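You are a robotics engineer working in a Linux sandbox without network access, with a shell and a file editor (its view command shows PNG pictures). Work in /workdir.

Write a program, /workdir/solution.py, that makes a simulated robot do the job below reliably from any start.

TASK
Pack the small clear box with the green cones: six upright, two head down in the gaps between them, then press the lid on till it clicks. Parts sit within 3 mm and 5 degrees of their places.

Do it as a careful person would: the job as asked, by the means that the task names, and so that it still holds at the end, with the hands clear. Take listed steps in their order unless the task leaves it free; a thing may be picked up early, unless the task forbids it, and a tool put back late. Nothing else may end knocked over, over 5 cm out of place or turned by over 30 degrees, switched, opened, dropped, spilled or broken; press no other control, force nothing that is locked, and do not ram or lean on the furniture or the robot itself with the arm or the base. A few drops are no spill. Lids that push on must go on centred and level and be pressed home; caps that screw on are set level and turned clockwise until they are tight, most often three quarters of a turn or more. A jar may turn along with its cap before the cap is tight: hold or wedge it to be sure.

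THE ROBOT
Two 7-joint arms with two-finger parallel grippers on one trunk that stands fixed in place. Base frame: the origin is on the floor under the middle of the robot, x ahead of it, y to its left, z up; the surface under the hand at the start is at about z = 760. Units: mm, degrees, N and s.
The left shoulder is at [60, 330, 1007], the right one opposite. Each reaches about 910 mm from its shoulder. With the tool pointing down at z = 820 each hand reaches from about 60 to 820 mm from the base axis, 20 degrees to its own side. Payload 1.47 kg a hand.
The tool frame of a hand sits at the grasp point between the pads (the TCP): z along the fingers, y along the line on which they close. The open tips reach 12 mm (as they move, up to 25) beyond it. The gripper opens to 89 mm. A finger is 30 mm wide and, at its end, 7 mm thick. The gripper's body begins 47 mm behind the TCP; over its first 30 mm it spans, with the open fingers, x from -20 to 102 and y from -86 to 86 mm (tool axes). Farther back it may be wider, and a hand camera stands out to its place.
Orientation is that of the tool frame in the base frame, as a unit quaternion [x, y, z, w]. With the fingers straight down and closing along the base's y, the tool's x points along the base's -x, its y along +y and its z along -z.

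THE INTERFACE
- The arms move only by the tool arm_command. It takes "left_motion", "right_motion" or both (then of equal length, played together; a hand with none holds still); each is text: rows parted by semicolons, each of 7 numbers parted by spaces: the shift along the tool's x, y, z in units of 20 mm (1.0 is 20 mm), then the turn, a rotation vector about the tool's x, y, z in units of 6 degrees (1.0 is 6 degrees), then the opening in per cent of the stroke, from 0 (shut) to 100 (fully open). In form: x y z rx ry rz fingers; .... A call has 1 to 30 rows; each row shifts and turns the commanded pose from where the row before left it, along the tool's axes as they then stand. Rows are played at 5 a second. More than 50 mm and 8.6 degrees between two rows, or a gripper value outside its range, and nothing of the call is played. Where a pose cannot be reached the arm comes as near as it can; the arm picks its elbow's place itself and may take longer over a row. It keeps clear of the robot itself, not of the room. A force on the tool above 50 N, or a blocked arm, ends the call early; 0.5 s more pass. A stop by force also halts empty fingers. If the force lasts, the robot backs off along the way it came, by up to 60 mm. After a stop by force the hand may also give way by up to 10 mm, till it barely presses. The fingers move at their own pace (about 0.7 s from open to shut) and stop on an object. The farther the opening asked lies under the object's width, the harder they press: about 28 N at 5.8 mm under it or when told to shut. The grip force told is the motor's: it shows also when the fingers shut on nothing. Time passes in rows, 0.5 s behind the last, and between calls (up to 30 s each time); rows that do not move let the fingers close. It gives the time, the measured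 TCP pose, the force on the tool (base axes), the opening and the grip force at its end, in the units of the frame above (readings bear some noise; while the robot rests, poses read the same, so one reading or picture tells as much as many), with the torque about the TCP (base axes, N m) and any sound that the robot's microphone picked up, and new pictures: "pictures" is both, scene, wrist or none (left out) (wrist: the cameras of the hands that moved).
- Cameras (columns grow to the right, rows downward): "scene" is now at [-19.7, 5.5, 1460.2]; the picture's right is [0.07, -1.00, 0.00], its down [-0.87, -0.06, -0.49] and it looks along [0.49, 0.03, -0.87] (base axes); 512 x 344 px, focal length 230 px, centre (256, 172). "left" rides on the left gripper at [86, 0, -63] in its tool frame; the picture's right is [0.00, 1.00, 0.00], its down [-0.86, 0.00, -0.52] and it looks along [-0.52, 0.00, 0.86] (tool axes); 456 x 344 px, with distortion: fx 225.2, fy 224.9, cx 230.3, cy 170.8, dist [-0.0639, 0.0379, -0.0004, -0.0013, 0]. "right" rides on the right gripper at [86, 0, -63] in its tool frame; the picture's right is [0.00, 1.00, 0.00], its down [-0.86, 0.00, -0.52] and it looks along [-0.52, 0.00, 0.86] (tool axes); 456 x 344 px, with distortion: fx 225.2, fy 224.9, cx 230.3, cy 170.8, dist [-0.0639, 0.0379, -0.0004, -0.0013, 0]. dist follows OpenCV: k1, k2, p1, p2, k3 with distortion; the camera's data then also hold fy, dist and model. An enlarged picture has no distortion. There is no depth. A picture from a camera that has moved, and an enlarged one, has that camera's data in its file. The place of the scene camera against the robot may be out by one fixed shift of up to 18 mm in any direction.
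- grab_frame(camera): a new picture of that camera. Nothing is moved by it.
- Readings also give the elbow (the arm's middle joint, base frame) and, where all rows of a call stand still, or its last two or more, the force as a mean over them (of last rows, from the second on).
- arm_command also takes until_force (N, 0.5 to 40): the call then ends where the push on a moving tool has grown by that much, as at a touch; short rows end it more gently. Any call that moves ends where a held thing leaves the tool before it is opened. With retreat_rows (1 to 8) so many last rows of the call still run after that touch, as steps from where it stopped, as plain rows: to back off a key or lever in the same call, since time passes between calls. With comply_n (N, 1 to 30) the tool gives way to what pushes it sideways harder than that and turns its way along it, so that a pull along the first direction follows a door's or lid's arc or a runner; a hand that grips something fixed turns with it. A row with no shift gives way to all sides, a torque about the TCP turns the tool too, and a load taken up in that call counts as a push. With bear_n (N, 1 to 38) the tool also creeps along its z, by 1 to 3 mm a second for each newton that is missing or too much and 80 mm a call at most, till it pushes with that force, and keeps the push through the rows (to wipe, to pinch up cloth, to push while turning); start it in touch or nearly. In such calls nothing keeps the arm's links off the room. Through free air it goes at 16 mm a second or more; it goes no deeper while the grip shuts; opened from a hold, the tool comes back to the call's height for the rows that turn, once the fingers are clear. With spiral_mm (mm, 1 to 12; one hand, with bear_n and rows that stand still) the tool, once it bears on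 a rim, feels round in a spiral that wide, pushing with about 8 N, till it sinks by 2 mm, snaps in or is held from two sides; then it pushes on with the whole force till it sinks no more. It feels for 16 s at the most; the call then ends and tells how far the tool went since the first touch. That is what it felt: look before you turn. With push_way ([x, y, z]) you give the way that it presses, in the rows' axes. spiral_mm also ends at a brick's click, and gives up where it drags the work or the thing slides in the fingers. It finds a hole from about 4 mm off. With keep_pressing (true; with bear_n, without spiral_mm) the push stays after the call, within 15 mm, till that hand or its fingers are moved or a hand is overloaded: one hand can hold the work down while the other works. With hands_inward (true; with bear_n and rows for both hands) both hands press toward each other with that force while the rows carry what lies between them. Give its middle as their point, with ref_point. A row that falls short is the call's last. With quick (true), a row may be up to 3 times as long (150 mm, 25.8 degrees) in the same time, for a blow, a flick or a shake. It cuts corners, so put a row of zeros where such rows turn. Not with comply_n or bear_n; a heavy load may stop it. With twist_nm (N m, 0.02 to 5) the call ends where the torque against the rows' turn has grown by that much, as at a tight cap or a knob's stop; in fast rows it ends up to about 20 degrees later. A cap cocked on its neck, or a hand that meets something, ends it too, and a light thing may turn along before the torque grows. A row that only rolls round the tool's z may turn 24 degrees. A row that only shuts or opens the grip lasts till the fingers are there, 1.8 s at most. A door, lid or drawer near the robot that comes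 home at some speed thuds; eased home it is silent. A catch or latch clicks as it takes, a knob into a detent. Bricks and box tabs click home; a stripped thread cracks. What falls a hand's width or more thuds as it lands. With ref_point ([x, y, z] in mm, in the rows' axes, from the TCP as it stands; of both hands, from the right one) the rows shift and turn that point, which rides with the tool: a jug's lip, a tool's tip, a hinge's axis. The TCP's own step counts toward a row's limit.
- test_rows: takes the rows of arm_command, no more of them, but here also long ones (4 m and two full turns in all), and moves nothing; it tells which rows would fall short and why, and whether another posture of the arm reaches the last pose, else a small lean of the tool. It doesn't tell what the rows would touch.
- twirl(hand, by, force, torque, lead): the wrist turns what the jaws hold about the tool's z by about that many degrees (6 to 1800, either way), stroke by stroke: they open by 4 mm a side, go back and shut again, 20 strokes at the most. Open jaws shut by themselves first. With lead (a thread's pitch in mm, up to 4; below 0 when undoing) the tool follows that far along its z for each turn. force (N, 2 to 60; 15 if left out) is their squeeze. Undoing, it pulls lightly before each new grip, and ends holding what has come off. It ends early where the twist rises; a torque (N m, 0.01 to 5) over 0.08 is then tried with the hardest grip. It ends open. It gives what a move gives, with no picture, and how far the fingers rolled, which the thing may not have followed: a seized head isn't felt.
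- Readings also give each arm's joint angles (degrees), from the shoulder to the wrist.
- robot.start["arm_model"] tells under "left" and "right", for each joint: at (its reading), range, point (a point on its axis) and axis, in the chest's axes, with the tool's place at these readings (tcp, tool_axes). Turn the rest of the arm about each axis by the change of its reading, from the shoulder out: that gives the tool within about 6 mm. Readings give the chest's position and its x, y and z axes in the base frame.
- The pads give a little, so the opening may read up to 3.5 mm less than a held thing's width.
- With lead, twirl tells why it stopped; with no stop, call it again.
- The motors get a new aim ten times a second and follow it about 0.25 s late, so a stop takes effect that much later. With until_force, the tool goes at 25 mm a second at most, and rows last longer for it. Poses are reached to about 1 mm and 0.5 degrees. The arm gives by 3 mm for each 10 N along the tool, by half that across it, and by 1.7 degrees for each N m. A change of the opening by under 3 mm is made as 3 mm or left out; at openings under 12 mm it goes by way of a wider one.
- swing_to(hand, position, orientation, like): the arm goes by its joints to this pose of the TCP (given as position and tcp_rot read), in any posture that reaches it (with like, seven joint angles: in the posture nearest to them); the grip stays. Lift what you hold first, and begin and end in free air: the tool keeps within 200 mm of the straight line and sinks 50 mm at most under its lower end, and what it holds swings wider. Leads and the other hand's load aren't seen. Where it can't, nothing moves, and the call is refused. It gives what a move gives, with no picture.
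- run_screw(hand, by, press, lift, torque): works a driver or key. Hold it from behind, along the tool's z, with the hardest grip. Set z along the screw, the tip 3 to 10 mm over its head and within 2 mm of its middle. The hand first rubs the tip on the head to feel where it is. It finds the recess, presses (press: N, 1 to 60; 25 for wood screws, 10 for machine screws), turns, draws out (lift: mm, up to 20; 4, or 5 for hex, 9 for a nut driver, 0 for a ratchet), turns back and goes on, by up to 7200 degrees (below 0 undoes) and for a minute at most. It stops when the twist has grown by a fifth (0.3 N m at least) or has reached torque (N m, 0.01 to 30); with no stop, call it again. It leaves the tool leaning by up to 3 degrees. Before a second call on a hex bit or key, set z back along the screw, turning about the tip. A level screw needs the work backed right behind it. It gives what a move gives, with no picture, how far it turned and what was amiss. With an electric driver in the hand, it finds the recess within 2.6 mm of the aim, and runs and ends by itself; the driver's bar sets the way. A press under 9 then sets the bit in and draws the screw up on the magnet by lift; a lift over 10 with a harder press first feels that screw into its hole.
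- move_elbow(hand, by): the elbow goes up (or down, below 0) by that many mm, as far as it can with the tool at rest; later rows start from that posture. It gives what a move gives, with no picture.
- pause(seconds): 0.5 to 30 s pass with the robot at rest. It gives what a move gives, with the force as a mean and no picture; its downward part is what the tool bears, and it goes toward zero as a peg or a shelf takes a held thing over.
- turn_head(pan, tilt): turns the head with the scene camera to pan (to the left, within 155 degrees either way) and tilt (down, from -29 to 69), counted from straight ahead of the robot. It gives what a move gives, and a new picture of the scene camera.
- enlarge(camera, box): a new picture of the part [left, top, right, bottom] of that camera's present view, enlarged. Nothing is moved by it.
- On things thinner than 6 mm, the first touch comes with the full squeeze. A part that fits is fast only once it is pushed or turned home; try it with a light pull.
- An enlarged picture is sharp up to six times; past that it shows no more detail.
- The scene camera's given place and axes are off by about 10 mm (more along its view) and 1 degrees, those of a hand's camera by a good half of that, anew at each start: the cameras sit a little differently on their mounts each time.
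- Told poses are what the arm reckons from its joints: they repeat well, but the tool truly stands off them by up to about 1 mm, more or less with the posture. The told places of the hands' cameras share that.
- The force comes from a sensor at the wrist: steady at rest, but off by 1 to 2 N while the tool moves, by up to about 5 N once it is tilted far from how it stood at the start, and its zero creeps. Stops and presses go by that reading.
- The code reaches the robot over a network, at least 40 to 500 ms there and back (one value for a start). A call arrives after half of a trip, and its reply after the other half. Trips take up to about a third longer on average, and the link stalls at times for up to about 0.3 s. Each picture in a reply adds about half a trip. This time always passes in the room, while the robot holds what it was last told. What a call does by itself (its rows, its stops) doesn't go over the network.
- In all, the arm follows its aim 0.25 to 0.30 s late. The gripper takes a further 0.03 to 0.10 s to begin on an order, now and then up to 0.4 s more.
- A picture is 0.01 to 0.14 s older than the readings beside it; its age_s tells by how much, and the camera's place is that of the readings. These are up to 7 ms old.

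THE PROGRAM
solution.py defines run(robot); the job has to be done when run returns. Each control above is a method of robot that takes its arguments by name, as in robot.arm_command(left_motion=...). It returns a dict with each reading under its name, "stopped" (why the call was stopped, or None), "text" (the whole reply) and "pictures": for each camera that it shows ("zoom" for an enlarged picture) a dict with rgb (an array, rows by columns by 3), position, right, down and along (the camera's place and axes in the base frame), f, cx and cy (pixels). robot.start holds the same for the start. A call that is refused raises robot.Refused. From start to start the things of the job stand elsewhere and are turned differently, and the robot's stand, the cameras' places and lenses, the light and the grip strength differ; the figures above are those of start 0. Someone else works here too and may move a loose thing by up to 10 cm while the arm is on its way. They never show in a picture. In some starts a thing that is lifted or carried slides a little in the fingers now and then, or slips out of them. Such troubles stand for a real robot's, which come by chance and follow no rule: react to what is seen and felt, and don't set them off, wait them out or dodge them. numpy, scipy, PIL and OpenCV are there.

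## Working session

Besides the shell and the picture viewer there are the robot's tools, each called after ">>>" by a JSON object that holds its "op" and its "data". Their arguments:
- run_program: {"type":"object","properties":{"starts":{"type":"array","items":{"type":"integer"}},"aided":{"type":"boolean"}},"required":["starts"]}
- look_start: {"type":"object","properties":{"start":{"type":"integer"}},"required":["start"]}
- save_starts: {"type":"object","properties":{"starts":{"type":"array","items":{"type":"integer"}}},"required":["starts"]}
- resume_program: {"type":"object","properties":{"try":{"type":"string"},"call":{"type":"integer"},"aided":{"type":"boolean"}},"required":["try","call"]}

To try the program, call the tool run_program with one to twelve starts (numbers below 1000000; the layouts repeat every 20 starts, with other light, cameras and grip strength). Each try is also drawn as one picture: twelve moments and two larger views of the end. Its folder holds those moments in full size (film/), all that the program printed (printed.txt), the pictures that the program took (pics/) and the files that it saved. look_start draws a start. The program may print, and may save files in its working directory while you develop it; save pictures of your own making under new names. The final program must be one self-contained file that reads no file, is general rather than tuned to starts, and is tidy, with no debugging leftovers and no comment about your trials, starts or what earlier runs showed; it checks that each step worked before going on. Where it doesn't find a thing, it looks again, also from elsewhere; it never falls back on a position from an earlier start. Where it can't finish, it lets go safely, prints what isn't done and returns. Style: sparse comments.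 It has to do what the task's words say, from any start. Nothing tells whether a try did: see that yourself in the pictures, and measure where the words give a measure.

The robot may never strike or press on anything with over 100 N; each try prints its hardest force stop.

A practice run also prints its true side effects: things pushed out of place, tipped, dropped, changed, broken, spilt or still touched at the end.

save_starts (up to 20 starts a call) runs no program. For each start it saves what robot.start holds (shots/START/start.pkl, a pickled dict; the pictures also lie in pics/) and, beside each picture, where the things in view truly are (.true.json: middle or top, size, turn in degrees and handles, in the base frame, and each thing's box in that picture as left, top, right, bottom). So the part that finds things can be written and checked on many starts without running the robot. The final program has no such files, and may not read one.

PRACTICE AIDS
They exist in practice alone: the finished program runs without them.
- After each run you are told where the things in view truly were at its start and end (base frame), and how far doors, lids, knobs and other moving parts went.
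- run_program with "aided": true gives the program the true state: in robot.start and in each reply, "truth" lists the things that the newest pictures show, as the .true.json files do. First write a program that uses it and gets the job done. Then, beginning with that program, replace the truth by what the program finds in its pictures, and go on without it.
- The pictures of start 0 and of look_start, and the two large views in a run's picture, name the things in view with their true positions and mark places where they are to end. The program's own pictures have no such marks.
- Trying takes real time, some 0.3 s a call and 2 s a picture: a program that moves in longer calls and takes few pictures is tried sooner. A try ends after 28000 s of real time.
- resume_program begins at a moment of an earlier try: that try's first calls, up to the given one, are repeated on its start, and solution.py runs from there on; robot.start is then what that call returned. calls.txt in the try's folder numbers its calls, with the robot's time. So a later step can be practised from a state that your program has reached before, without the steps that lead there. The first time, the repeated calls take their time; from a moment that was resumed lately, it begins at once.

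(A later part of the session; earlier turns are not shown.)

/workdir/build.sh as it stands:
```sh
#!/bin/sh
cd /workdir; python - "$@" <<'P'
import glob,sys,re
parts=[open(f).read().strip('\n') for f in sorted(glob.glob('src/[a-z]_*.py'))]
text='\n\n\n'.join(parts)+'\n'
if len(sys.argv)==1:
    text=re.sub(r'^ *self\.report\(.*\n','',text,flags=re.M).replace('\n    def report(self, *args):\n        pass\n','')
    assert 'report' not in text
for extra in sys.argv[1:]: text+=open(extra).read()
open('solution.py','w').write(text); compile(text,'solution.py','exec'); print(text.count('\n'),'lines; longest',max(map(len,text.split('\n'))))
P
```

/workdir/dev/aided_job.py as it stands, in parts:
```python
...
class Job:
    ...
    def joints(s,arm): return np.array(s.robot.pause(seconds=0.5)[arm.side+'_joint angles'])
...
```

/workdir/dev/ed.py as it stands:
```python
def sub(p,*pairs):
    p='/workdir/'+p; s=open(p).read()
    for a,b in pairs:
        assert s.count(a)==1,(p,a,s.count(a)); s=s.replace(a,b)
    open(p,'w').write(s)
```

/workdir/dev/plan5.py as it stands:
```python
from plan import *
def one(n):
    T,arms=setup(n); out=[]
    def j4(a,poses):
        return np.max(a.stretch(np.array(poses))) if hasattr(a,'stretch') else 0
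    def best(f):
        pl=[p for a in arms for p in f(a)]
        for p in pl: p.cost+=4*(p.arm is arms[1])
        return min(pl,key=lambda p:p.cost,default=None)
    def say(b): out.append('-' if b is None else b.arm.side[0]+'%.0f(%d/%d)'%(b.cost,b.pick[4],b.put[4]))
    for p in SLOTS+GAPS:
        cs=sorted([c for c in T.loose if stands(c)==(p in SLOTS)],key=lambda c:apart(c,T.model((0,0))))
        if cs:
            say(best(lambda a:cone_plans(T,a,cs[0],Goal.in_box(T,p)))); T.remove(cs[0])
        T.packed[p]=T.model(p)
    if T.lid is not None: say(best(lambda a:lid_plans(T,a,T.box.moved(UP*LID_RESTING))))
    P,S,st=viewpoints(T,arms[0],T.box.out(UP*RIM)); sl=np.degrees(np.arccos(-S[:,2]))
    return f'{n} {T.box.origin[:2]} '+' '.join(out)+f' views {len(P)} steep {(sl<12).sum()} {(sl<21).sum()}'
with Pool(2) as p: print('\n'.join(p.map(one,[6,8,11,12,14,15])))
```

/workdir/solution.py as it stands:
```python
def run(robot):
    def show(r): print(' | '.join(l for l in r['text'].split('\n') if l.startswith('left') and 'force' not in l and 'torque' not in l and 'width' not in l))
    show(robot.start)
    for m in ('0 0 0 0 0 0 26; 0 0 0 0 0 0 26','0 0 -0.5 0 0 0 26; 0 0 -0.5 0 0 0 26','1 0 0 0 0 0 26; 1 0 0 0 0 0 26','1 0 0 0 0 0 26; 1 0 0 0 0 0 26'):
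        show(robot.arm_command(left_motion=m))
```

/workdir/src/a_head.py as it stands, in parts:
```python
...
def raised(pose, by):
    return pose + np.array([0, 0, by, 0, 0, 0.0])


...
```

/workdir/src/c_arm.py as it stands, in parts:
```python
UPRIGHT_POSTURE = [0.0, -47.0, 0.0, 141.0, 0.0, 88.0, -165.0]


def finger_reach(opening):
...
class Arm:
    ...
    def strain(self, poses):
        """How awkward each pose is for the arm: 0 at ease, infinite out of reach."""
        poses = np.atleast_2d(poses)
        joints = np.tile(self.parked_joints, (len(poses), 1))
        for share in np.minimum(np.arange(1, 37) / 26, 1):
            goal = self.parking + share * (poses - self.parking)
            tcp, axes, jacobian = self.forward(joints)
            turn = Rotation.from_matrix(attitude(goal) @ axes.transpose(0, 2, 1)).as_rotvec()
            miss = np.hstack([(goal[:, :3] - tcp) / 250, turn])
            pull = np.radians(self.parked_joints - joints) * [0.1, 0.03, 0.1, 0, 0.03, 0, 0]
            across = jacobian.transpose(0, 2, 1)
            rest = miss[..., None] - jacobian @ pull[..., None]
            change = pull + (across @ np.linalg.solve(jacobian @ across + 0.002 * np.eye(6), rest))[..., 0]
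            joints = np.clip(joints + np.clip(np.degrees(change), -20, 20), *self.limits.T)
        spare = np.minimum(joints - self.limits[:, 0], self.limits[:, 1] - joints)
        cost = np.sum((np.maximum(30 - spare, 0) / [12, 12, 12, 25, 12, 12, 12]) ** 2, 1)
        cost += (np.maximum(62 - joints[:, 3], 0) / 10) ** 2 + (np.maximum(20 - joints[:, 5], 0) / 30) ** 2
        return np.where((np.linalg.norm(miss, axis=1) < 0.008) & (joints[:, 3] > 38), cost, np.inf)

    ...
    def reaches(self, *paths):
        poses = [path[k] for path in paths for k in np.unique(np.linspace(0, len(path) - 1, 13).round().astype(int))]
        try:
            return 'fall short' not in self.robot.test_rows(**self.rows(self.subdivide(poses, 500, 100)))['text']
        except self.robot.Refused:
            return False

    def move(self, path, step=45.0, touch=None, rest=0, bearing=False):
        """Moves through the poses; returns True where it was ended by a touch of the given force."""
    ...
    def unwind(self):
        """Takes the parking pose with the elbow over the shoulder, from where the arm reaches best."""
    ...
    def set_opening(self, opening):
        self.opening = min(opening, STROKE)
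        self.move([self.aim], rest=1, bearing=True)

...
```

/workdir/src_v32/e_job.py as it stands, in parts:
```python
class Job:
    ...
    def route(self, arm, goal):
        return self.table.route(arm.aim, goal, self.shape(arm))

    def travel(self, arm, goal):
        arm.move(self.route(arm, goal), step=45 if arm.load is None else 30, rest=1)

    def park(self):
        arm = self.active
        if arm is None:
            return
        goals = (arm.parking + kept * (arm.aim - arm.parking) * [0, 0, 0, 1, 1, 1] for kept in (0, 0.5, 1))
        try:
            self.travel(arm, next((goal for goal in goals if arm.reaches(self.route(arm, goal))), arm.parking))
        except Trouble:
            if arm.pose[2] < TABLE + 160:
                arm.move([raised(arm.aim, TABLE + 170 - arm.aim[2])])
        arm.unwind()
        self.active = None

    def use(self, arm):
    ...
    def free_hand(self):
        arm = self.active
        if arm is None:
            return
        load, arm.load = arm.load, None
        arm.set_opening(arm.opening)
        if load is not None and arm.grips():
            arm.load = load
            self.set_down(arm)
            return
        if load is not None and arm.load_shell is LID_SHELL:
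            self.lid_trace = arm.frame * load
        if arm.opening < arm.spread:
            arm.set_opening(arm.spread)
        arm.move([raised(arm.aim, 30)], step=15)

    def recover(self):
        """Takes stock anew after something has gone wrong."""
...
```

```bash
cd /workdir && python - <<'P'
import sys; sys.path.insert(0,'dev')
from ed import sub
sub('src/e_job.py',
("""        try:
            self.travel(arm, next((goal for goal in goals if arm.reaches(self.route(arm, goal))), arm.parking))
        except Trouble:
            if arm.pose[2] < TABLE + 160:
                arm.move([raised(arm.aim, TABLE + 170 - arm.aim[2])])
        arm.unwind()
""","""        with suppress(Trouble):
            self.travel(arm, next((goal for goal in goals if arm.reaches(self.route(arm, goal))), arm.parking))
        if arm.pose[2] < TABLE + 160:
            with suppress(Trouble):
                arm.move([raised(arm.aim, TABLE + 170 - arm.aim[2])])
        arm.unwind()
"""),
("""        load, arm.load = arm.load, None
        arm.set_opening(arm.opening)
""","""        if arm.joints[3] < STRAIGHT_ELBOW:
            arm.unwind()
        load, arm.load = arm.load, None
        arm.set_opening(arm.opening)
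"""),
("""        arm.move([raised(arm.aim, 30)], step=15)

    def recover""","""        with suppress(Trouble):
            arm.move([raised(arm.aim, 30)], step=15)

    def recover"""))
sub('src/c_arm.py',
("UPRIGHT_POSTURE = [0.0, -47.0, 0.0, 141.0, 0.0, 88.0, -165.0]\n","UPRIGHT_POSTURE = [0.0, -47.0, 0.0, 141.0, 0.0, 88.0, -165.0]\nSTRAIGHT_ELBOW = 23.0\n"),
("(joints[:, 3] > 38)","(joints[:, 3] > STRAIGHT_ELBOW + 15)"))
P
./build.sh dev/spy.py && cd dev && time python plan5.py
```

```text
1926 lines; longest 303
6 [667.  14.] l1(-10/-10) l1(-10/-10) l1(0/0) l0(0/0) l0(0/0) l1(0/0) l7(-40/40) l7(-40/40) l4(-28/-28) views 128 steep 36 68
8 [672.  15.] l1(-10/-10) l1(-10/-10) l0(0/0) l1(-10/-10) l0(0/0) l1(0/0) l8(-40/40) l8(-55/25) l3(-28/-28) views 122 steep 36 65
11 [678.  59.] l1(10/10) l0(0/0) l0(0/0) l0(0/0) l0(0/0) l1(0/0) l8(-40/40) l9(-55/25) l6(-36/-36) views 131 steep 40 75
12 [696.  24.] l1(-10/-10) l1(-10/-10) l1(-10/-10) l1(-10/-10) l0(0/0) l2(0/0) l9(-40/40) l8(-55/25) l4(-28/-28) views 109 steep 36 58
14 [663.  34.] l1(-10/-10) l0(0/0) l0(0/0) l0(0/0) l0(0/0) l1(0/0) l8(-40/40) l10(-30/50) l3(-28/-28) views 134 steep 41 76
15 [637.  76.] l0(0/0) l0(0/0) l0(0/0) l0(0/0) l0(0/0) l1(0/0) l8(-40/40) l10(-30/50) l3(-28/-28) views 159 steep 48 86
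real	1m4.479s
user	2m4.920s
sys	0m0.245s
```

>>> {"op": "run_program", "data": {"starts": [112,152,148]}}

```text
start 112: the program ran to its end; ended at 331 s after 232 calls; force stops 0; side effects: none; picture: runs/039_start112/film.png
truly, at the start (base frame, mm): green incense cone middle [550.0, -32.0, 780.0], turned 124.0 degrees; green incense cone middle [538.0, 56.0, 780.0], turned 116.0 degrees; green incense cone middle [592.0, 35.0, 780.0], turned 169.0 degrees; green incense cone middle [603.0, 129.0, 780.0], turned -111.0 degrees; green incense cone middle [665.0, 110.0, 780.0], turned -117.0 degrees; green incense cone middle [678.0, 191.0, 780.0], turned -47.0 degrees; green incense cone middle [606.0, -118.0, 767.0], turned 113.0 degrees; green incense cone middle [660.0, -114.0, 767.0], turned 93.0 degrees; raised clear lid middle [744.0, -77.0, 770.0], turned -62.0 degrees; small clear box middle [696.0, 24.0, 783.0], turned -75.0 degrees
truly, at the end (base frame, mm): green incense cone middle [690.0, -1.0, 790.0], turned 124.0 degrees; green incense cone middle [677.0, 43.0, 790.0], turned 176.0 degrees; green incense cone middle [707.0, 27.0, 790.0], turned -117.0 degrees; green incense cone middle [701.0, 49.0, 790.0], turned -111.0 degrees; green incense cone middle [712.0, 5.0, 790.0], turned -130.0 degrees; green incense cone middle [684.0, 21.0, 790.0], turned -47.0 degrees; green incense cone middle [696.0, 12.0, 790.0], turned 45.0 degrees; green incense cone middle [691.0, 36.0, 790.0], turned 42.0 degrees; raised clear lid middle [695.0, 24.0, 803.0], turned -75.0 degrees

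start 152: the program ran to its end; ended at 457 s after 302 calls; force stops 0; side effects: none; picture: runs/039_start152/film.png
truly, at the start (base frame, mm): green incense cone middle [550.0, -32.0, 780.0], turned 124.0 degrees; green incense cone middle [538.0, 56.0, 780.0], turned 116.0 degrees; green incense cone middle [592.0, 35.0, 780.0], turned 169.0 degrees; green incense cone middle [603.0, 129.0, 780.0], turned -111.0 degrees; green incense cone middle [665.0, 110.0, 780.0], turned -117.0 degrees; green incense cone middle [678.0, 191.0, 780.0], turned -47.0 degrees; green incense cone middle [606.0, -118.0, 767.0], turned 113.0 degrees; green incense cone middle [660.0, -114.0, 767.0], turned 93.0 degrees; raised clear lid middle [744.0, -77.0, 770.0], turned -62.0 degrees; small clear box middle [696.0, 24.0, 783.0], turned -75.0 degrees
truly, at the end (base frame, mm): green incense cone middle [690.0, -1.0, 790.0], turned 93.0 degrees; green incense cone middle [685.0, 21.0, 790.0], turned 9.0 degrees; green incense cone middle [707.0, 26.0, 790.0], turned -115.0 degrees; green incense cone middle [700.0, 48.0, 790.0], turned -111.0 degrees; green incense cone middle [712.0, 5.0, 790.0], turned -131.0 degrees; green incense cone middle [677.0, 43.0, 790.0], turned -32.0 degrees; green incense cone middle [697.0, 13.0, 790.0], turned 61.0 degrees; green incense cone middle [691.0, 34.0, 790.0], turned 60.0 degrees; raised clear lid middle [695.0, 24.0, 803.0], turned -75.0 degrees
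   [122 181s] STOP stopped in row 8 (left hand): the held thing left the tool; the comman
Trouble: the held thing left the fingers
   [187 285s] STOP stopped in row 18 (right hand): the held thing left the tool; the comm
Trouble: the held thing left the fingers

start 148: the program ran to its end; ended at 403 s after 275 calls; force stops 0; side effects: none; picture: runs/039_start148/film.png
truly, at the start (base frame, mm): green incense cone middle [534.0, -14.0, 780.0], turned 134.0 degrees; green incense cone middle [540.0, 105.0, 780.0], turned 163.0 degrees; green incense cone middle [567.0, 57.0, 780.0], turned 175.0 degrees; green incense cone middle [537.0, 159.0, 780.0], turned -159.0 degrees; green incense cone middle [585.0, 108.0, 780.0], turned -96.0 degrees; green incense cone middle [637.0, 128.0, 780.0], turned -70.0 degrees; green incense cone middle [584.0, -127.0, 767.0], turned 113.0 degrees; green incense cone middle [637.0, -122.0, 767.0], turned 93.0 degrees; raised clear lid middle [715.0, -96.0, 770.0], turned -63.0 degrees; small clear box middle [672.0, 15.0, 783.0], turned -75.0 degrees; packing leaflet middle [831.0, 57.0, 893.0], turned -75.0 degrees
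truly, at the end (base frame, mm): green incense cone middle [668.0, -10.0, 790.0], turned 134.0 degrees; green incense cone middle [656.0, 35.0, 790.0], turned -123.0 degrees; green incense cone middle [688.0, -3.0, 790.0], turned 175.0 degrees; green incense cone middle [662.0, 13.0, 790.0], turned -159.0 degrees; green incense cone middle [678.0, 39.0, 790.0], turned -80.0 degrees; green incense cone middle [684.0, 19.0, 790.0], turned -85.0 degrees; green incense cone middle [674.0, 3.0, 790.0], turned 45.0 degrees; green incense cone middle [669.0, 26.0, 790.0], turned 58.0 degrees; raised clear lid middle [672.0, 16.0, 803.0], turned -75.0 degrees
```

```bash
cd /workdir && ls runs/039_start152 && cat dev/judge.py && python dev/judge.py <<'E'
112 690 -1 677 43 707 27 701 49 712 5 684 21 696 12 691 36 695 24 -75
152 690 -1 685 21 707 26 700 48 712 5 677 43 697 13 691 34 695 24 -75
148 668 -10 656 35 688 -3 662 13 678 39 684 19 674 3 669 26 672 16 -75
E
tail -5 runs/039_start152/report.txt; cat runs/039_start152/printed.txt
```

```text
calls.txt
film
film.png
log.pkl
pics
printed.txt
report.txt
solution.py
import sys,numpy as np
nom=np.array([(u*23,v*11.5) for u in(-1,0,1) for v in(1,-1)]+[(-11.5,0),(11.5,0)])
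for line in sys.stdin:
    v=[float(x) for x in line.replace(',',' ').split()]
    if not v: continue
    P=np.array(v[1:17]).reshape(8,2); c=np.array(v[17:19]); a=np.radians(v[19]); R=np.array([[np.cos(a),-np.sin(a)],[np.sin(a),np.cos(a)]])
    Q=(P-c)@R; D=np.linalg.norm(Q[:,None]-nom,axis=2); print(int(v[0]),np.round(D.min(0),1),'max %.1f'%D.min(0).max(),'mean',np.round(Q.mean(0),1))
112 [0.9 1.  0.9 0.1 0.2 0.2 1.4 2.2] max 2.2 mean [-0.1 -0.2]
152 [1.2 1.  1.3 1.1 0.2 0.2 1.5 1. ] max 1.5 mean [ 0.3 -0.2]
148 [2.3 1.1 0.9 1.1 1.1 1.4 1.1 2.1] max 2.3 mean [0.8 0.2]
[292 441s p75] press [ 0.4  0.1 -2.7] [-2.4 -0.4 20.7]
[296 446s p76] lid [-0.1 -0.1 32.9] tilt 2.5 yaw -0.1 ag 0.83
[296 446s p76] inspect -0.4,0.5 0.8,1.0 0.6,0.2 0.0,0.8 0.3,-0.5 0.8,0.9 0.4,-1.5 -0.0,-0.6 loose 0 drift [-0.7  0.1]
The box is packed and its lid has clicked shut.
errors [11.9 13.4  7.8  0.3  0.5 -0.3] [array([  3.4,   1. , -10.6,  -0.1,   0.3,  -0.2]), array([-2.3,  8.2,  0. ,  0.1,  0.9,  0.5])] gap 75.0 real 693s
   [122 181s] STOP stopped in row 8 (left hand): the held thing left the tool; the comman
Trouble: the held thing left the fingers
   [187 285s] STOP stopped in row 18 (right hand): the held thing left the tool; the comm
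Trouble: the held thing left the fingers
```

View /workdir/runs/039_start152/film.png

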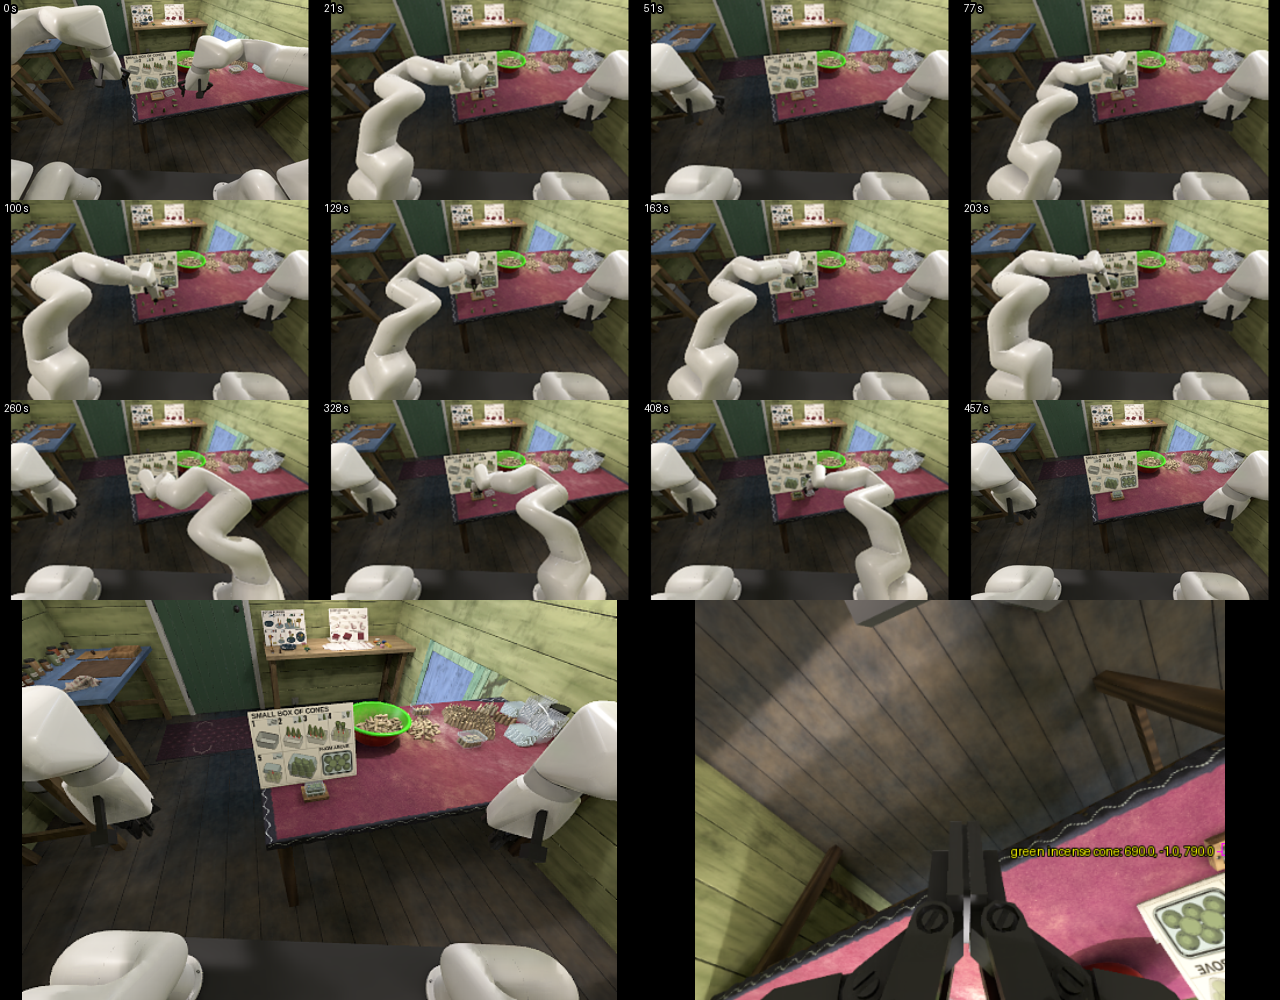

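```bash
cd /workdir && ./build.sh && cp solution.py dev/solution_v33.py && rm -rf src_v33 && cp -r src src_v33
```

```text
1849 lines; longest 119
```

>>> {"op": "run_program", "data": {"starts": [210,211,212,213,214,215,216,217,218,219]}}

```text
start 210: the program ran to its end; ended at 372 s after 228 calls; force stops 0; side effects: none; picture: runs/040_start210/film.png
truly, at the start (base frame, mm): green incense cone middle [479.0, 22.0, 780.0], turned 64.0 degrees; green incense cone middle [401.0, 144.0, 780.0], turned 141.0 degrees; green incense cone middle [458.0, 139.0, 780.0], turned 151.0 degrees; green incense cone middle [399.0, 90.0, 780.0], turned 180.0 degrees; green incense cone middle [505.0, 137.0, 780.0], turned -139.0 degrees; green incense cone middle [593.0, 152.0, 780.0], turned -101.0 degrees; green incense cone middle [462.0, -87.0, 767.0], turned 109.0 degrees; green incense cone middle [516.0, -86.0, 767.0], turned 89.0 degrees; raised clear lid middle [619.0, -120.0, 770.0], turned -61.0 degrees; small clear box middle [560.0, 49.0, 783.0], turned -79.0 degrees; packing leaflet middle [742.0, 85.0, 893.0], turned -80.0 degrees
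truly, at the end (base frame, mm): green incense cone middle [575.0, 29.0, 790.0], turned 64.0 degrees; green incense cone middle [548.0, 48.0, 790.0], turned 141.0 degrees; green incense cone middle [553.0, 25.0, 790.0], turned 151.0 degrees; green incense cone middle [544.0, 69.0, 790.0], turned -180.0 degrees; green incense cone middle [571.0, 51.0, 790.0], turned -64.0 degrees; green incense cone middle [566.0, 73.0, 790.0], turned -101.0 degrees; green incense cone middle [564.0, 39.0, 790.0], turned 57.0 degrees; green incense cone middle [558.0, 61.0, 790.0], turned 54.0 degrees; raised clear lid middle [560.0, 49.0, 803.0], turned -79.0 degrees
The box is packed and its lid has clicked shut.

start 211: the program ran to its end; ended at 385 s after 230 calls; force stops 0; side effects: none; picture: runs/040_start211/film.png
truly, at the start (base frame, mm): green incense cone middle [589.0, 10.0, 780.0], turned 93.0 degrees; green incense cone middle [546.0, 82.0, 780.0], turned 146.0 degrees; green incense cone middle [573.0, 131.0, 780.0], turned -152.0 degrees; green incense cone middle [498.0, 126.0, 780.0], turned -162.0 degrees; green incense cone middle [625.0, 129.0, 780.0], turned -88.0 degrees; green incense cone middle [604.0, 215.0, 780.0], turned -60.0 degrees; green incense cone middle [635.0, -103.0, 767.0], turned 130.0 degrees; green incense cone middle [685.0, -83.0, 767.0], turned 110.0 degrees; raised clear lid middle [768.0, -93.0, 770.0], turned -58.0 degrees; small clear box middle [678.0, 59.0, 783.0], turned -58.0 degrees
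truly, at the end (base frame, mm): green incense cone middle [688.0, 65.0, 790.0], turned 108.0 degrees; green incense cone middle [680.0, 34.0, 790.0], turned 162.0 degrees; green incense cone middle [675.0, 84.0, 790.0], turned -152.0 degrees; green incense cone middle [668.0, 53.0, 790.0], turned -162.0 degrees; green incense cone middle [699.0, 46.0, 790.0], turned -88.0 degrees; green incense cone middle [656.0, 73.0, 790.0], turned -53.0 degrees; green incense cone middle [682.0, 49.0, 790.0], turned 47.0 degrees; green incense cone middle [671.0, 69.0, 790.0], turned -13.0 degrees; raised clear lid middle [677.0, 59.0, 803.0], turned -58.0 degrees
The box is packed and its lid has clicked shut.

start 212: the program ran to its end; ended at 324 s after 231 calls; force stops 0; side effects: none; picture: runs/040_start212/film.png
truly, at the start (base frame, mm): green incense cone middle [550.0, -32.0, 780.0], turned 124.0 degrees; green incense cone middle [538.0, 56.0, 780.0], turned 116.0 degrees; green incense cone middle [592.0, 35.0, 780.0], turned 169.0 degrees; green incense cone middle [603.0, 129.0, 780.0], turned -111.0 degrees; green incense cone middle [665.0, 110.0, 780.0], turned -117.0 degrees; green incense cone middle [678.0, 191.0, 780.0], turned -47.0 degrees; green incense cone middle [606.0, -118.0, 767.0], turned 113.0 degrees; green incense cone middle [660.0, -114.0, 767.0], turned 93.0 degrees; raised clear lid middle [744.0, -77.0, 770.0], turned -62.0 degrees
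truly, at the end (base frame, mm): green incense cone middle [689.0, -1.0, 790.0], turned 108.0 degrees; green incense cone middle [679.0, 44.0, 790.0], turned 116.0 degrees; green incense cone middle [706.0, 25.0, 790.0], turned -131.0 degrees; green incense cone middle [701.0, 50.0, 790.0], turned -113.0 degrees; green incense cone middle [710.0, 4.0, 790.0], turned -132.0 degrees; green incense cone middle [684.0, 21.0, 790.0], turned -47.0 degrees; green incense cone middle [697.0, 12.0, 790.0], turned 43.0 degrees; green incense cone middle [690.0, 35.0, 790.0], turned 43.0 degrees; raised clear lid middle [695.0, 24.0, 803.0], turned -75.0 degrees
The box is packed and its lid has clicked shut.

start 213: the program ran to its end; ended at 432 s after 304 calls; force stops 0; side effects: none; picture: runs/040_start213/film.png
truly, at the start (base frame, mm): green incense cone middle [286.0, 141.0, 780.0], turned 61.0 degrees; green incense cone middle [239.0, 204.0, 780.0], turned 145.0 degrees; green incense cone middle [335.0, 49.0, 780.0], turned 140.0 degrees; green incense cone middle [253.0, 71.0, 780.0], turned -145.0 degrees; green incense cone middle [358.0, 134.0, 780.0], turned -79.0 degrees; green incense cone middle [428.0, 147.0, 780.0], turned -47.0 degrees; green incense cone middle [302.0, -78.0, 767.0], turned 102.0 degrees; green incense cone middle [356.0, -83.0, 767.0], turned 82.0 degrees; raised clear lid middle [436.0, -102.0, 770.0], turned -82.0 degrees; packing leaflet middle [582.0, 59.0, 893.0], turned -86.0 degrees; small clear box middle [415.0, 46.0, 783.0], turned -86.0 degrees; short incense cone middle [705.0, -376.0, 832.0], turned 101.0 degrees; short incense cone middle [744.0, -354.0, 819.0], turned 91.0 degrees
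truly, at the end (base frame, mm): green incense cone middle [424.0, 68.0, 790.0], turned 62.0 degrees; green incense cone middle [402.0, 67.0, 790.0], turned 145.0 degrees; green incense cone middle [427.0, 23.0, 790.0], turned 140.0 degrees; green incense cone middle [406.0, 22.0, 790.0], turned -145.0 degrees; green incense cone middle [413.0, 57.0, 790.0], turned 62.0 degrees; green incense cone middle [425.0, 46.0, 790.0], turned 28.0 degrees; green incense cone middle [415.0, 35.0, 790.0], turned 140.0 degrees; green incense cone middle [403.0, 45.0, 790.0], turned -86.0 degrees; raised clear lid middle [415.0, 45.0, 803.0], turned -86.0 degrees; small clear box middle [415.0, 45.0, 783.0], turned -86.0 degrees
Trouble: the held thing left the fingers
The box is packed and its lid has clicked shut.

start 214: the program ran to its end; ended at 357 s after 230 calls; force stops 0; side effects: none; picture: runs/040_start214/film.png
truly, at the start (base frame, mm): green incense cone middle [458.0, 47.0, 780.0], turned 142.0 degrees; green incense cone middle [533.0, -16.0, 780.0], turned 128.0 degrees; green incense cone middle [525.0, 75.0, 780.0], turned -174.0 degrees; green incense cone middle [515.0, 142.0, 780.0], turned -128.0 degrees; green incense cone middle [572.0, 89.0, 780.0], turned -106.0 degrees; green incense cone middle [553.0, 168.0, 780.0], turned -14.0 degrees; green incense cone middle [629.0, -131.0, 767.0], turned 133.0 degrees; green incense cone middle [678.0, -108.0, 767.0], turned 113.0 degrees; raised clear lid middle [746.0, -58.0, 770.0], turned -48.0 degrees; small clear box middle [663.0, 34.0, 783.0], turned -55.0 degrees; packing leaflet middle [796.0, 128.0, 893.0], turned -55.0 degrees
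truly, at the end (base frame, mm): green incense cone middle [653.0, 27.0, 790.0], turned 142.0 degrees; green incense cone middle [673.0, 40.0, 790.0], turned 173.0 degrees; green incense cone middle [659.0, 58.0, 790.0], turned -174.0 degrees; green incense cone middle [641.0, 46.0, 790.0], turned -82.0 degrees; green incense cone middle [686.0, 23.0, 790.0], turned -106.0 degrees; green incense cone middle [666.0, 9.0, 790.0], turned -14.0 degrees; green incense cone middle [671.0, 26.0, 790.0], turned 53.0 degrees; green incense cone middle [656.0, 44.0, 790.0], turned -10.0 degrees; raised clear lid middle [663.0, 34.0, 803.0], turned -55.0 degrees
The box is packed and its lid has clicked shut.

start 215: the program ran to its end; ended at 344 s after 227 calls; force stops 0; side effects: none; picture: runs/040_start215/film.png
truly, at the start (base frame, mm): green incense cone middle [539.0, -62.0, 780.0], turned 146.0 degrees; green incense cone middle [462.0, 24.0, 780.0], turned 176.0 degrees; green incense cone middle [493.0, 71.0, 780.0], turned -140.0 degrees; green incense cone middle [498.0, -15.0, 780.0], turned -95.0 degrees; green incense cone middle [566.0, 155.0, 780.0], turned -47.0 degrees; green incense cone middle [535.0, 122.0, 780.0], turned 3.0 degrees; green incense cone middle [665.0, -89.0, 767.0], turned 154.0 degrees; green incense cone middle [702.0, -50.0, 767.0], turned 134.0 degrees; raised clear lid middle [778.0, -23.0, 770.0], turned -39.0 degrees; small clear box middle [637.0, 76.0, 783.0], turned -34.0 degrees; packing leaflet middle [727.0, 213.0, 893.0], turned -34.0 degrees
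truly, at the end (base frame, mm): green incense cone middle [611.0, 80.0, 790.0], turned 146.0 degrees; green incense cone middle [629.0, 66.0, 790.0], turned 176.0 degrees; green incense cone middle [624.0, 98.0, 790.0], turned -140.0 degrees; green incense cone middle [648.0, 54.0, 790.0], turned -20.0 degrees; green incense cone middle [662.0, 73.0, 790.0], turned -17.0 degrees; green incense cone middle [642.0, 85.0, 790.0], turned 92.0 degrees; green incense cone middle [646.0, 70.0, 790.0], turned 56.0 degrees; green incense cone middle [627.0, 82.0, 790.0], turned 10.0 degrees; raised clear lid middle [636.0, 76.0, 803.0], turned -34.0 degrees
The box is packed and its lid has clicked shut.

start 216: the program ran to its end; ended at 314 s after 225 calls; force stops 0; side effects: none; picture: runs/040_start216/film.png
truly, at the start (base frame, mm): green incense cone middle [269.0, 100.0, 780.0], turned 80.0 degrees; green incense cone middle [329.0, 63.0, 780.0], turned 131.0 degrees; green incense cone middle [331.0, 111.0, 780.0], turned 172.0 degrees; green incense cone middle [397.0, 175.0, 780.0], turned 177.0 degrees; green incense cone middle [397.0, 131.0, 780.0], turned -148.0 degrees; green incense cone middle [439.0, 174.0, 780.0], turned -103.0 degrees; green incense cone middle [306.0, -108.0, 767.0], turned 97.0 degrees; green incense cone middle [359.0, -118.0, 767.0], turned 77.0 degrees; raised clear lid middle [434.0, -118.0, 770.0], turned -74.0 degrees; packing leaflet middle [592.0, 4.0, 893.0], turned -91.0 degrees; small clear box middle [429.0, 6.0, 783.0], turned -91.0 degrees; short incense cone middle [682.0, -439.0, 832.0], turned 96.0 degrees
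truly, at the end (base frame, mm): green incense cone middle [417.0, 5.0, 790.0], turned 80.0 degrees; green incense cone middle [440.0, -17.0, 790.0], turned 130.0 degrees; green incense cone middle [439.0, 28.0, 790.0], turned 173.0 degrees; green incense cone middle [417.0, 29.0, 790.0], turned 162.0 degrees; green incense cone middle [440.0, 5.0, 790.0], turned -74.0 degrees; green incense cone middle [417.0, -16.0, 790.0], turned -118.0 degrees; green incense cone middle [429.0, -5.0, 790.0], turned 47.0 degrees; green incense cone middle [427.0, 17.0, 790.0], turned 47.0 degrees; raised clear lid middle [428.0, 6.0, 803.0], turned -90.0 degrees
The box is packed and its lid has clicked shut.

start 217: the program ran to its end; ended at 347 s after 226 calls; force stops 0; side effects: none; picture: runs/040_start217/film.png
truly, at the start (base frame, mm): green incense cone middle [288.0, -13.0, 780.0], turned 95.0 degrees; green incense cone middle [309.0, 120.0, 780.0], turned 114.0 degrees; green incense cone middle [345.0, 41.0, 780.0], turned 143.0 degrees; green incense cone middle [386.0, 125.0, 780.0], turned -144.0 degrees; green incense cone middle [446.0, 100.0, 780.0], turned -146.0 degrees; green incense cone middle [443.0, 150.0, 780.0], turned -106.0 degrees; green incense cone middle [298.0, -109.0, 767.0], turned 95.0 degrees; green incense cone middle [351.0, -121.0, 767.0], turned 75.0 degrees; raised clear lid middle [431.0, -115.0, 770.0], turned -78.0 degrees; packing leaflet middle [589.0, -7.0, 893.0], turned -93.0 degrees; small clear box middle [425.0, 0.0, 783.0], turned -93.0 degrees; short incense cone middle [686.0, -411.0, 817.0], turned 103.0 degrees
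truly, at the end (base frame, mm): green incense cone middle [414.0, -22.0, 790.0], turned 171.0 degrees; green incense cone middle [413.0, 1.0, 790.0], turned 114.0 degrees; green incense cone middle [435.0, -22.0, 790.0], turned 144.0 degrees; green incense cone middle [437.0, 23.0, 790.0], turned -144.0 degrees; green incense cone middle [437.0, -1.0, 790.0], turned -117.0 degrees; green incense cone middle [415.0, 24.0, 790.0], turned -106.0 degrees; green incense cone middle [425.0, -12.0, 790.0], turned 45.0 degrees; green incense cone middle [426.0, 12.0, 790.0], turned 45.0 degrees; raised clear lid middle [425.0, 1.0, 803.0], turned -93.0 degrees
The box is packed and its lid has clicked shut.

start 218: the program ran to its end; ended at 373 s after 226 calls; force stops 0; side effects: none; picture: runs/040_start218/film.png
truly, at the start (base frame, mm): green incense cone middle [320.0, 9.0, 780.0], turned 94.0 degrees; green incense cone middle [256.0, 75.0, 780.0], turned 148.0 degrees; green incense cone middle [341.0, 95.0, 780.0], turned -173.0 degrees; green incense cone middle [365.0, 164.0, 780.0], turned -157.0 degrees; green incense cone middle [465.0, 92.0, 780.0], turned -136.0 degrees; green incense cone middle [458.0, 161.0, 780.0], turned -90.0 degrees; green incense cone middle [292.0, -115.0, 767.0], turned 99.0 degrees; green incense cone middle [345.0, -124.0, 767.0], turned 79.0 degrees; raised clear lid middle [453.0, -153.0, 770.0], turned -99.0 degrees; packing leaflet middle [603.0, 10.0, 893.0], turned -89.0 degrees; short incense cone middle [698.0, -392.0, 817.0], turned 107.0 degrees; short incense cone middle [677.0, -436.0, 832.0], turned 98.0 degrees; small clear box middle [412.0, 2.0, 783.0], turned -89.0 degrees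; short incense cone middle [742.0, -376.0, 824.0], turned 62.0 degrees; short incense cone middle [737.0, -390.0, 811.0], turned 111.0 degrees; short incense cone middle [747.0, -341.0, 787.0], turned -57.0 degrees
truly, at the end (base frame, mm): green incense cone middle [423.0, -20.0, 790.0], turned 94.0 degrees; green incense cone middle [400.0, 2.0, 790.0], turned 148.0 degrees; green incense cone middle [422.0, 24.0, 790.0], turned -173.0 degrees; green incense cone middle [400.0, 24.0, 790.0], turned -172.0 degrees; green incense cone middle [422.0, 2.0, 790.0], turned -61.0 degrees; green incense cone middle [401.0, -21.0, 790.0], turned -105.0 degrees; green incense cone middle [411.0, -11.0, 790.0], turned 46.0 degrees; green incense cone middle [412.0, 13.0, 790.0], turned 46.0 degrees; raised clear lid middle [411.0, 2.0, 803.0], turned -89.0 degrees
The box is packed and its lid has clicked shut.

start 219: the program ran to its end; ended at 350 s after 245 calls; force stops 0; side effects: none; picture: runs/040_start219/film.png
truly, at the start (base frame, mm): green incense cone middle [409.0, 82.0, 780.0], turned 121.0 degrees; green incense cone middle [357.0, 172.0, 780.0], turned 141.0 degrees; green incense cone middle [459.0, 134.0, 780.0], turned 164.0 degrees; green incense cone middle [412.0, 143.0, 780.0], turned -169.0 degrees; green incense cone middle [440.0, 47.0, 780.0], turned -89.0 degrees; green incense cone middle [500.0, 177.0, 780.0], turned -60.0 degrees; green incense cone middle [440.0, -107.0, 767.0], turned 112.0 degrees; green incense cone middle [494.0, -103.0, 767.0], turned 92.0 degrees; raised clear lid middle [580.0, -103.0, 770.0], turned -78.0 degrees; small clear box middle [531.0, 34.0, 783.0], turned -76.0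 degrees; packing leaflet middle [689.0, 73.0, 893.0], turned -76.0 degrees
truly, at the end (base frame, mm): green incense cone middle [536.0, 58.0, 790.0], turned 121.0 degrees; green incense cone middle [519.0, 31.0, 790.0], turned 141.0 degrees; green incense cone middle [540.0, 37.0, 790.0], turned -121.0 degrees; green incense cone middle [513.0, 54.0, 790.0], turned 170.0 degrees; green incense cone middle [547.0, 15.0, 790.0], turned -89.0 degrees; green incense cone middle [524.0, 9.0, 790.0], turned 14.0 degrees; green incense cone middle [533.0, 24.0, 790.0], turned 60.0 degrees; green incense cone middle [526.0, 45.0, 790.0], turned 61.0 degrees; raised clear lid middle [530.0, 34.0, 803.0], turned -76.0 degrees
Trouble: a cone was not seen where it was expected
The box is packed and its lid has clicked shut.
```

```bash
cd /workdir && python dev/judge.py <<'E'
210 575 29 548 48 553 25 544 69 571 51 566 73 564 39 558 61 560 49 -79
211 688 65 680 34 675 84 668 53 699 46 656 73 682 49 671 69 677 59 -58
212 689 -1 679 44 706 25 701 50 710 4 684 21 697 12 690 35 695 24 -75
213 424 68 402 67 427 23 406 22 413 57 425 46 415 35 403 45 415 45 -86
214 653 27 673 40 659 58 641 46 686 23 666 9 671 26 656 44 663 34 -55
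215 611 80 629 66 624 98 648 54 662 73 642 85 646 70 627 82 636 76 -34
216 417 5 440 -17 439 28 417 29 440 5 417 -16 429 -5 427 17 428 6 -90
217 414 -22 413 1 435 -22 437 23 437 -1 415 24 425 -12 426 12 425 1 -93
218 423 -20 400 2 422 24 400 24 422 2 401 -21 411 -11 412 13 411 2 -89
219 536 58 519 31 540 37 513 54 547 15 524 9 533 24 526 45 530 34 -76
E
```

```text
210 [1.2 0.5 0.3 1.4 0.8 0.8 0.7 2.2] max 2.2 mean [-0.4 -0.1]
211 [0.7 1.1 1.3 0.8 0.4 0.8 0.3 1.1] max 1.3 mean [0.1 0.4]
212 [1.2 1.3 2.  0.1 2.2 0.9 2.  1.3] max 2.2 mean [ 0.1 -0.5]
213 [1.1 0.2 1.5 1.  1.1 1.1 1.3 1.7] max 1.7 mean [-0.4 -0.6]
214 [1.5 0.7 0.8 0.7 1.3 0.9 0.7 2. ] max 2.0 mean [-0.   0.2]
215 [0.7 0.8 0.7 0.7 0.6 0.7 0.7 0.6] max 0.8 mean [0.1 0.1]
216 [1.1 0.5 1.1 1.1 0.5 1.1 1.1 1.1] max 1.1 mean [0.2 0.2]
217 [0.8 0.6 1.5 0.8 0.6 1.8 0.6 1.6] max 1.8 mean [0.6 0.3]
218 [1.2 1.2 0.5 0.5 0.8 1.1 1.3 1.5] max 1.5 mean [0.4 0.4]
219 [1.2 0.5 1.2 0.3 0.6 0.4 1.2 1.2] max 1.2 mean [-0.2 -0.2]
```

View /workdir/runs/040_start213/film.png

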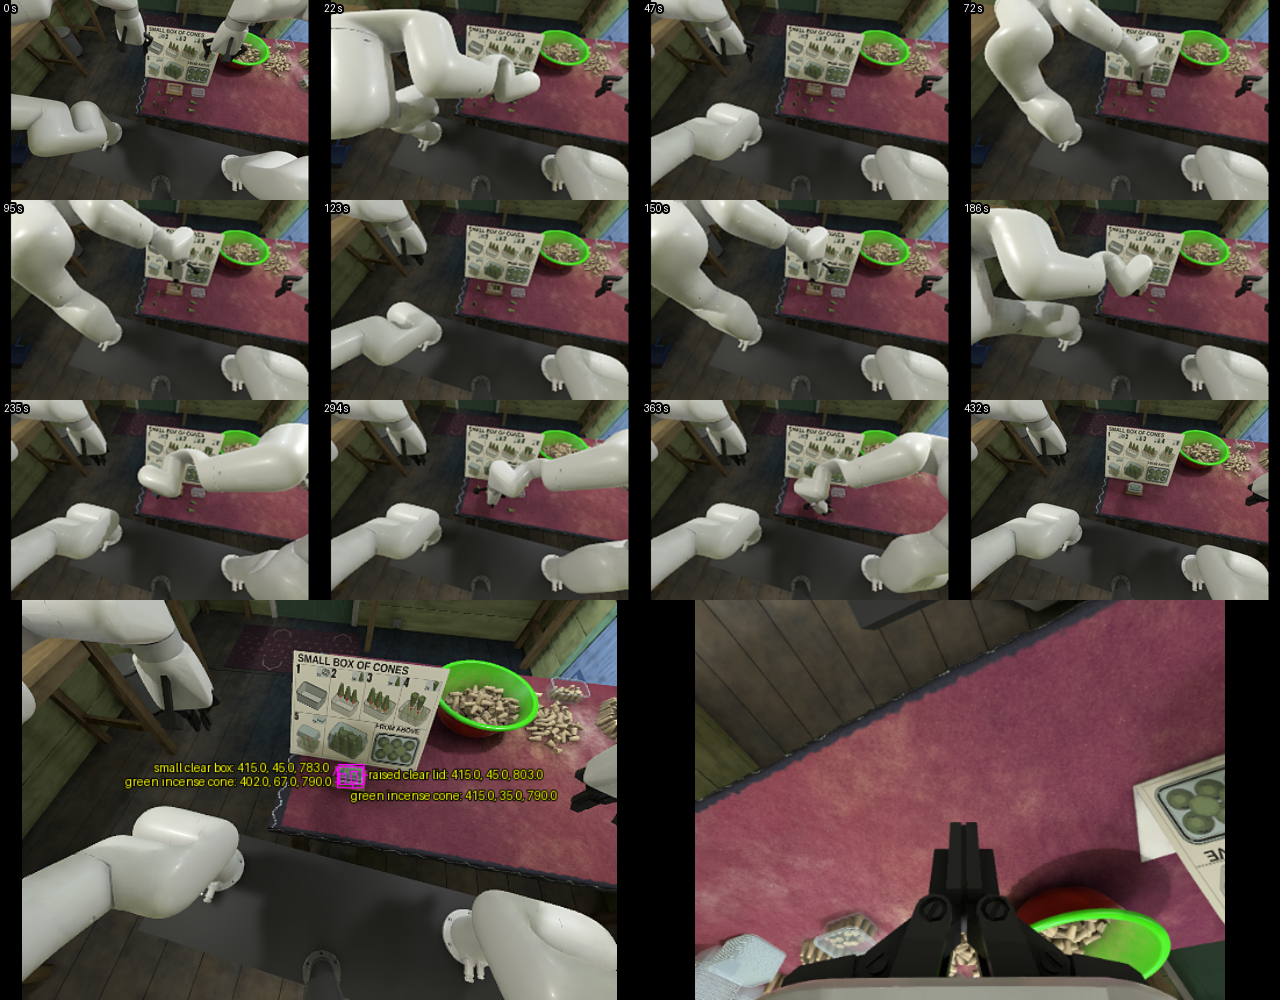

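```bash
cd /workdir && cat dev/f_dl.py; echo; cat dev/faults.py; echo; grep -v "^\[.*\] load" runs/036_start103/report.txt | tail -42 | cut -c1-220
```

```text
SEED=0; BUDGET=dict(up=0,down=1,lid=1); CHANCE=dict(up=.4,down=.6,lid=1); BACK=dict(up=[0,12,30,60],down=[0,12,30],lid=[0,15,40,80])



def FAULTS(job):
    import sys
    rng=np.random.default_rng(int(abs(job.robot.start['left_position'][0])*10)+SEED)
    left=dict(BUDGET); travel=job.travel
    def faulty(arm,goal):
        fr=sys._getframe(1); name=fr.f_code.co_name
        kind=None
        if arm.load is not None and name=='put_lid': kind='lid'
        if arm.load is not None and name=='put_cone' and fr.f_locals['goal'].place is not None:
            kind='up' if fr.f_locals['goal'].place in SLOTS else 'down'
        if kind is None or left[kind]<=0 or rng.random()>CHANCE[kind]: return travel(arm,goal)
        left[kind]-=1
        way=arm.subdivide(job.route(arm,goal),4,2); back=rng.choice(BACK[kind])*rng.uniform(.6,1)
        way=[p for p in way if np.linalg.norm(p[:2]-goal[:2])>=back] or way[:1]
        arm.move(job.route(arm,way[-1]),step=30)
        print('FAULT',kind,'back %.0f'%back,'at',job.table.box.into((arm.frame*arm.load).origin),'packed',len(job.table.packed))
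        g=min(100*(arm.width+14)/STROKE,100)
        job.robot.arm_command(**{arm.side+'_motion':f'0 0 0 0 0 0 {g}; 0 0 0 0 0 0 {g}; 0 0 0 0 0 0 {g}'})
        return travel(arm,goal)
    job.travel=faulty

[112 178s p31] inspect 0.3,-0.5 0.5,-0.7 -0.3,-0.8 -0.3,0.2 - - - - loose 4 drift [-0.7 -0.2]
[113 178s p31] move [-106.8 -157.1   19.9] tilt 0 -> [-22.4 -11.2   9.5] 180.0 left [4.8 0. ] [4.8 0. ] w 10.5/23.5 cost 0.4
[126 201s p34] put True [ 0.6 -0.6  0.5 -0.1 -0.2  0.2] fall 0.0 pose left [ 4.7 -1.1]
[131 206s p35] inspect 0.3,-0.5 0.6,-0.7 -0.2,-0.7 -0.3,0.2 1.0,0.5 - - - loose 3 drift [-0.7 -0.3]
[132 206s p35] move [-181.7 -143.9   20. ] tilt 0 -> [  0.  -11.2   9.5] 180.0 left [4.8 0. ] [4.8 0. ] w 9.9/22.9 cost 1.8
[145 231s p38] put True [-0.3  0.2  0.9 -0.  -0.2  0. ] fall 0.0 pose left [ 4.8 -0.6]
[150 237s p39] inspect 0.3,-0.5 0.5,-0.7 -0.3,-0.7 -0.2,0.2 1.0,0.4 -0.2,-0.9 - - loose 2 drift [-0.7 -0.4]
[151 237s p39] move [124.5 -68.4   7.1] tilt 99 -> [-11.5   0.    9.5] 0.0 left [ 83. -40.] [49.8 40.9] w 20.8/33.8 cost 7.1
FAULT down back 0 at [-10.5  -0.2  96.8] packed 6
Trouble: the held thing left the fingers
[176 278s p48] inspect 0.2,-0.4 0.6,-0.6 -0.4,-0.5 -0.1,0.3 1.3,0.6 0.5,-1.0 1.5,-0.3 - loose 1 drift [-1.1 -0.4]
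[177 278s p48] move [ 114.5 -121.9    7. ] tilt 99 -> [11.5  0.   9.5] 0.0 left [103. -35.] [49.8 45.9] w 20.8/33.8 cost 8.0
[190 304s p51] put False [-0.4  0.3  0.2 -0.1 -0.2  0.1] fall 12.3 pose left [49.6 45.8]
[195 310s p52] inspect 0.2,-0.5 0.7,-0.7 -0.4,-0.6 0.0,0.1 1.3,0.6 0.6,-1.0 1.6,-0.4 0.1,-1.1 loose 0 drift [-1.1 -0.4]
FAULT lid back 12 at [12.2  0.3 54.2] packed 8
Trouble: the held thing left the fingers
[230 361s p64] lidsearch [ 7.6  8.3 46.1] tilt 23 az -25 0.84 truth-est [-0.4 -0.3  0.2] tilt 23 yaw -83.0
   [237 373s] STOP stopped in row 3 (left hand): the held thing left the tool; the comman
Trouble: the held thing left the fingers
[257 398s p73] lidsearch [ 8.4 10.5 45.7] tilt 24 az -27 0.89 truth-est [ 0.3  0.3 -0.3] tilt 23 yaw -86.0
Trouble: the lid cannot be taken
[277 424s p82] lidsearch [ 8.4 10.5 45.6] tilt 23 az -27 0.90 truth-est [ 0.3  0.3 -0.3] tilt 23 yaw -86.0
Trouble: the lid cannot be taken
[297 450s p91] lidsearch [ 8.5 10.5 45.7] tilt 24 az -27 0.88 truth-est [ 0.3  0.4 -0.4] tilt 23 yaw -86.0
Trouble: the lid cannot be taken
[317 477s p100] lidsearch [ 8.4 10.4 45.5] tilt 23 az -27 0.90 truth-est [ 0.4  0.3 -0.2] tilt 23 yaw -86.0
Trouble: the lid cannot be taken
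[337 502s p109] lidsearch [ 8.4 10.3 45.7] tilt 24 az -26 0.88 truth-est [ 0.5  0.3 -0.4] tilt 23 yaw -86.0
Trouble: the lid cannot be taken
[357 529s p118] lidsearch [ 8.3 10.5 45.7] tilt 24 az -27 0.90 truth-est [ 0.3  0.2 -0.4] tilt 23 yaw -86.0
Trouble: the lid cannot be taken
[377 556s p127] lidsearch [ 8.3 10.4 45.6] tilt 23 az -26 0.88 truth-est [ 0.4  0.2 -0.3] tilt 23 yaw -86.0
Trouble: the lid cannot be taken
[397 582s p136] lidsearch [ 8.4 10.5 45.6] tilt 24 az -27 0.89 truth-est [ 0.3  0.3 -0.2] tilt 23 yaw -86.0
Trouble: the lid cannot be taken
[417 608s p145] lidsearch [ 8.5 10.5 45.6] tilt 23 az -27 0.88 truth-est [ 0.3  0.4 -0.2] tilt 23 yaw -86.0
Trouble: the lid cannot be taken
[437 635s p154] lidsearch [ 8.4 10.6 45.6] tilt 23 az -27 0.89 truth-est [ 0.3  0.3 -0.3] tilt 23 yaw -86.0
Trouble: the lid cannot be taken
Not done: the lid is not shut
END off [1.5 1.  0.2 1.4 0.8 2.2 0.6 1.7] tilt [0, 0, 0, 0, 0, 1, 180, 180] lid [(805, 23)] mine [0.5 0.9 0.7 0.1 1.4 1.2 1.6 1.1]
errors [-3.5  2.  18.5 -0.2 -0.2 -0.1] [array([-0.2,  3.9, 21.9, -0.1, -0.2, -0.4]), array([0., 0., 0., 0., 0., 0.])] gap 65.0 real 751s
```

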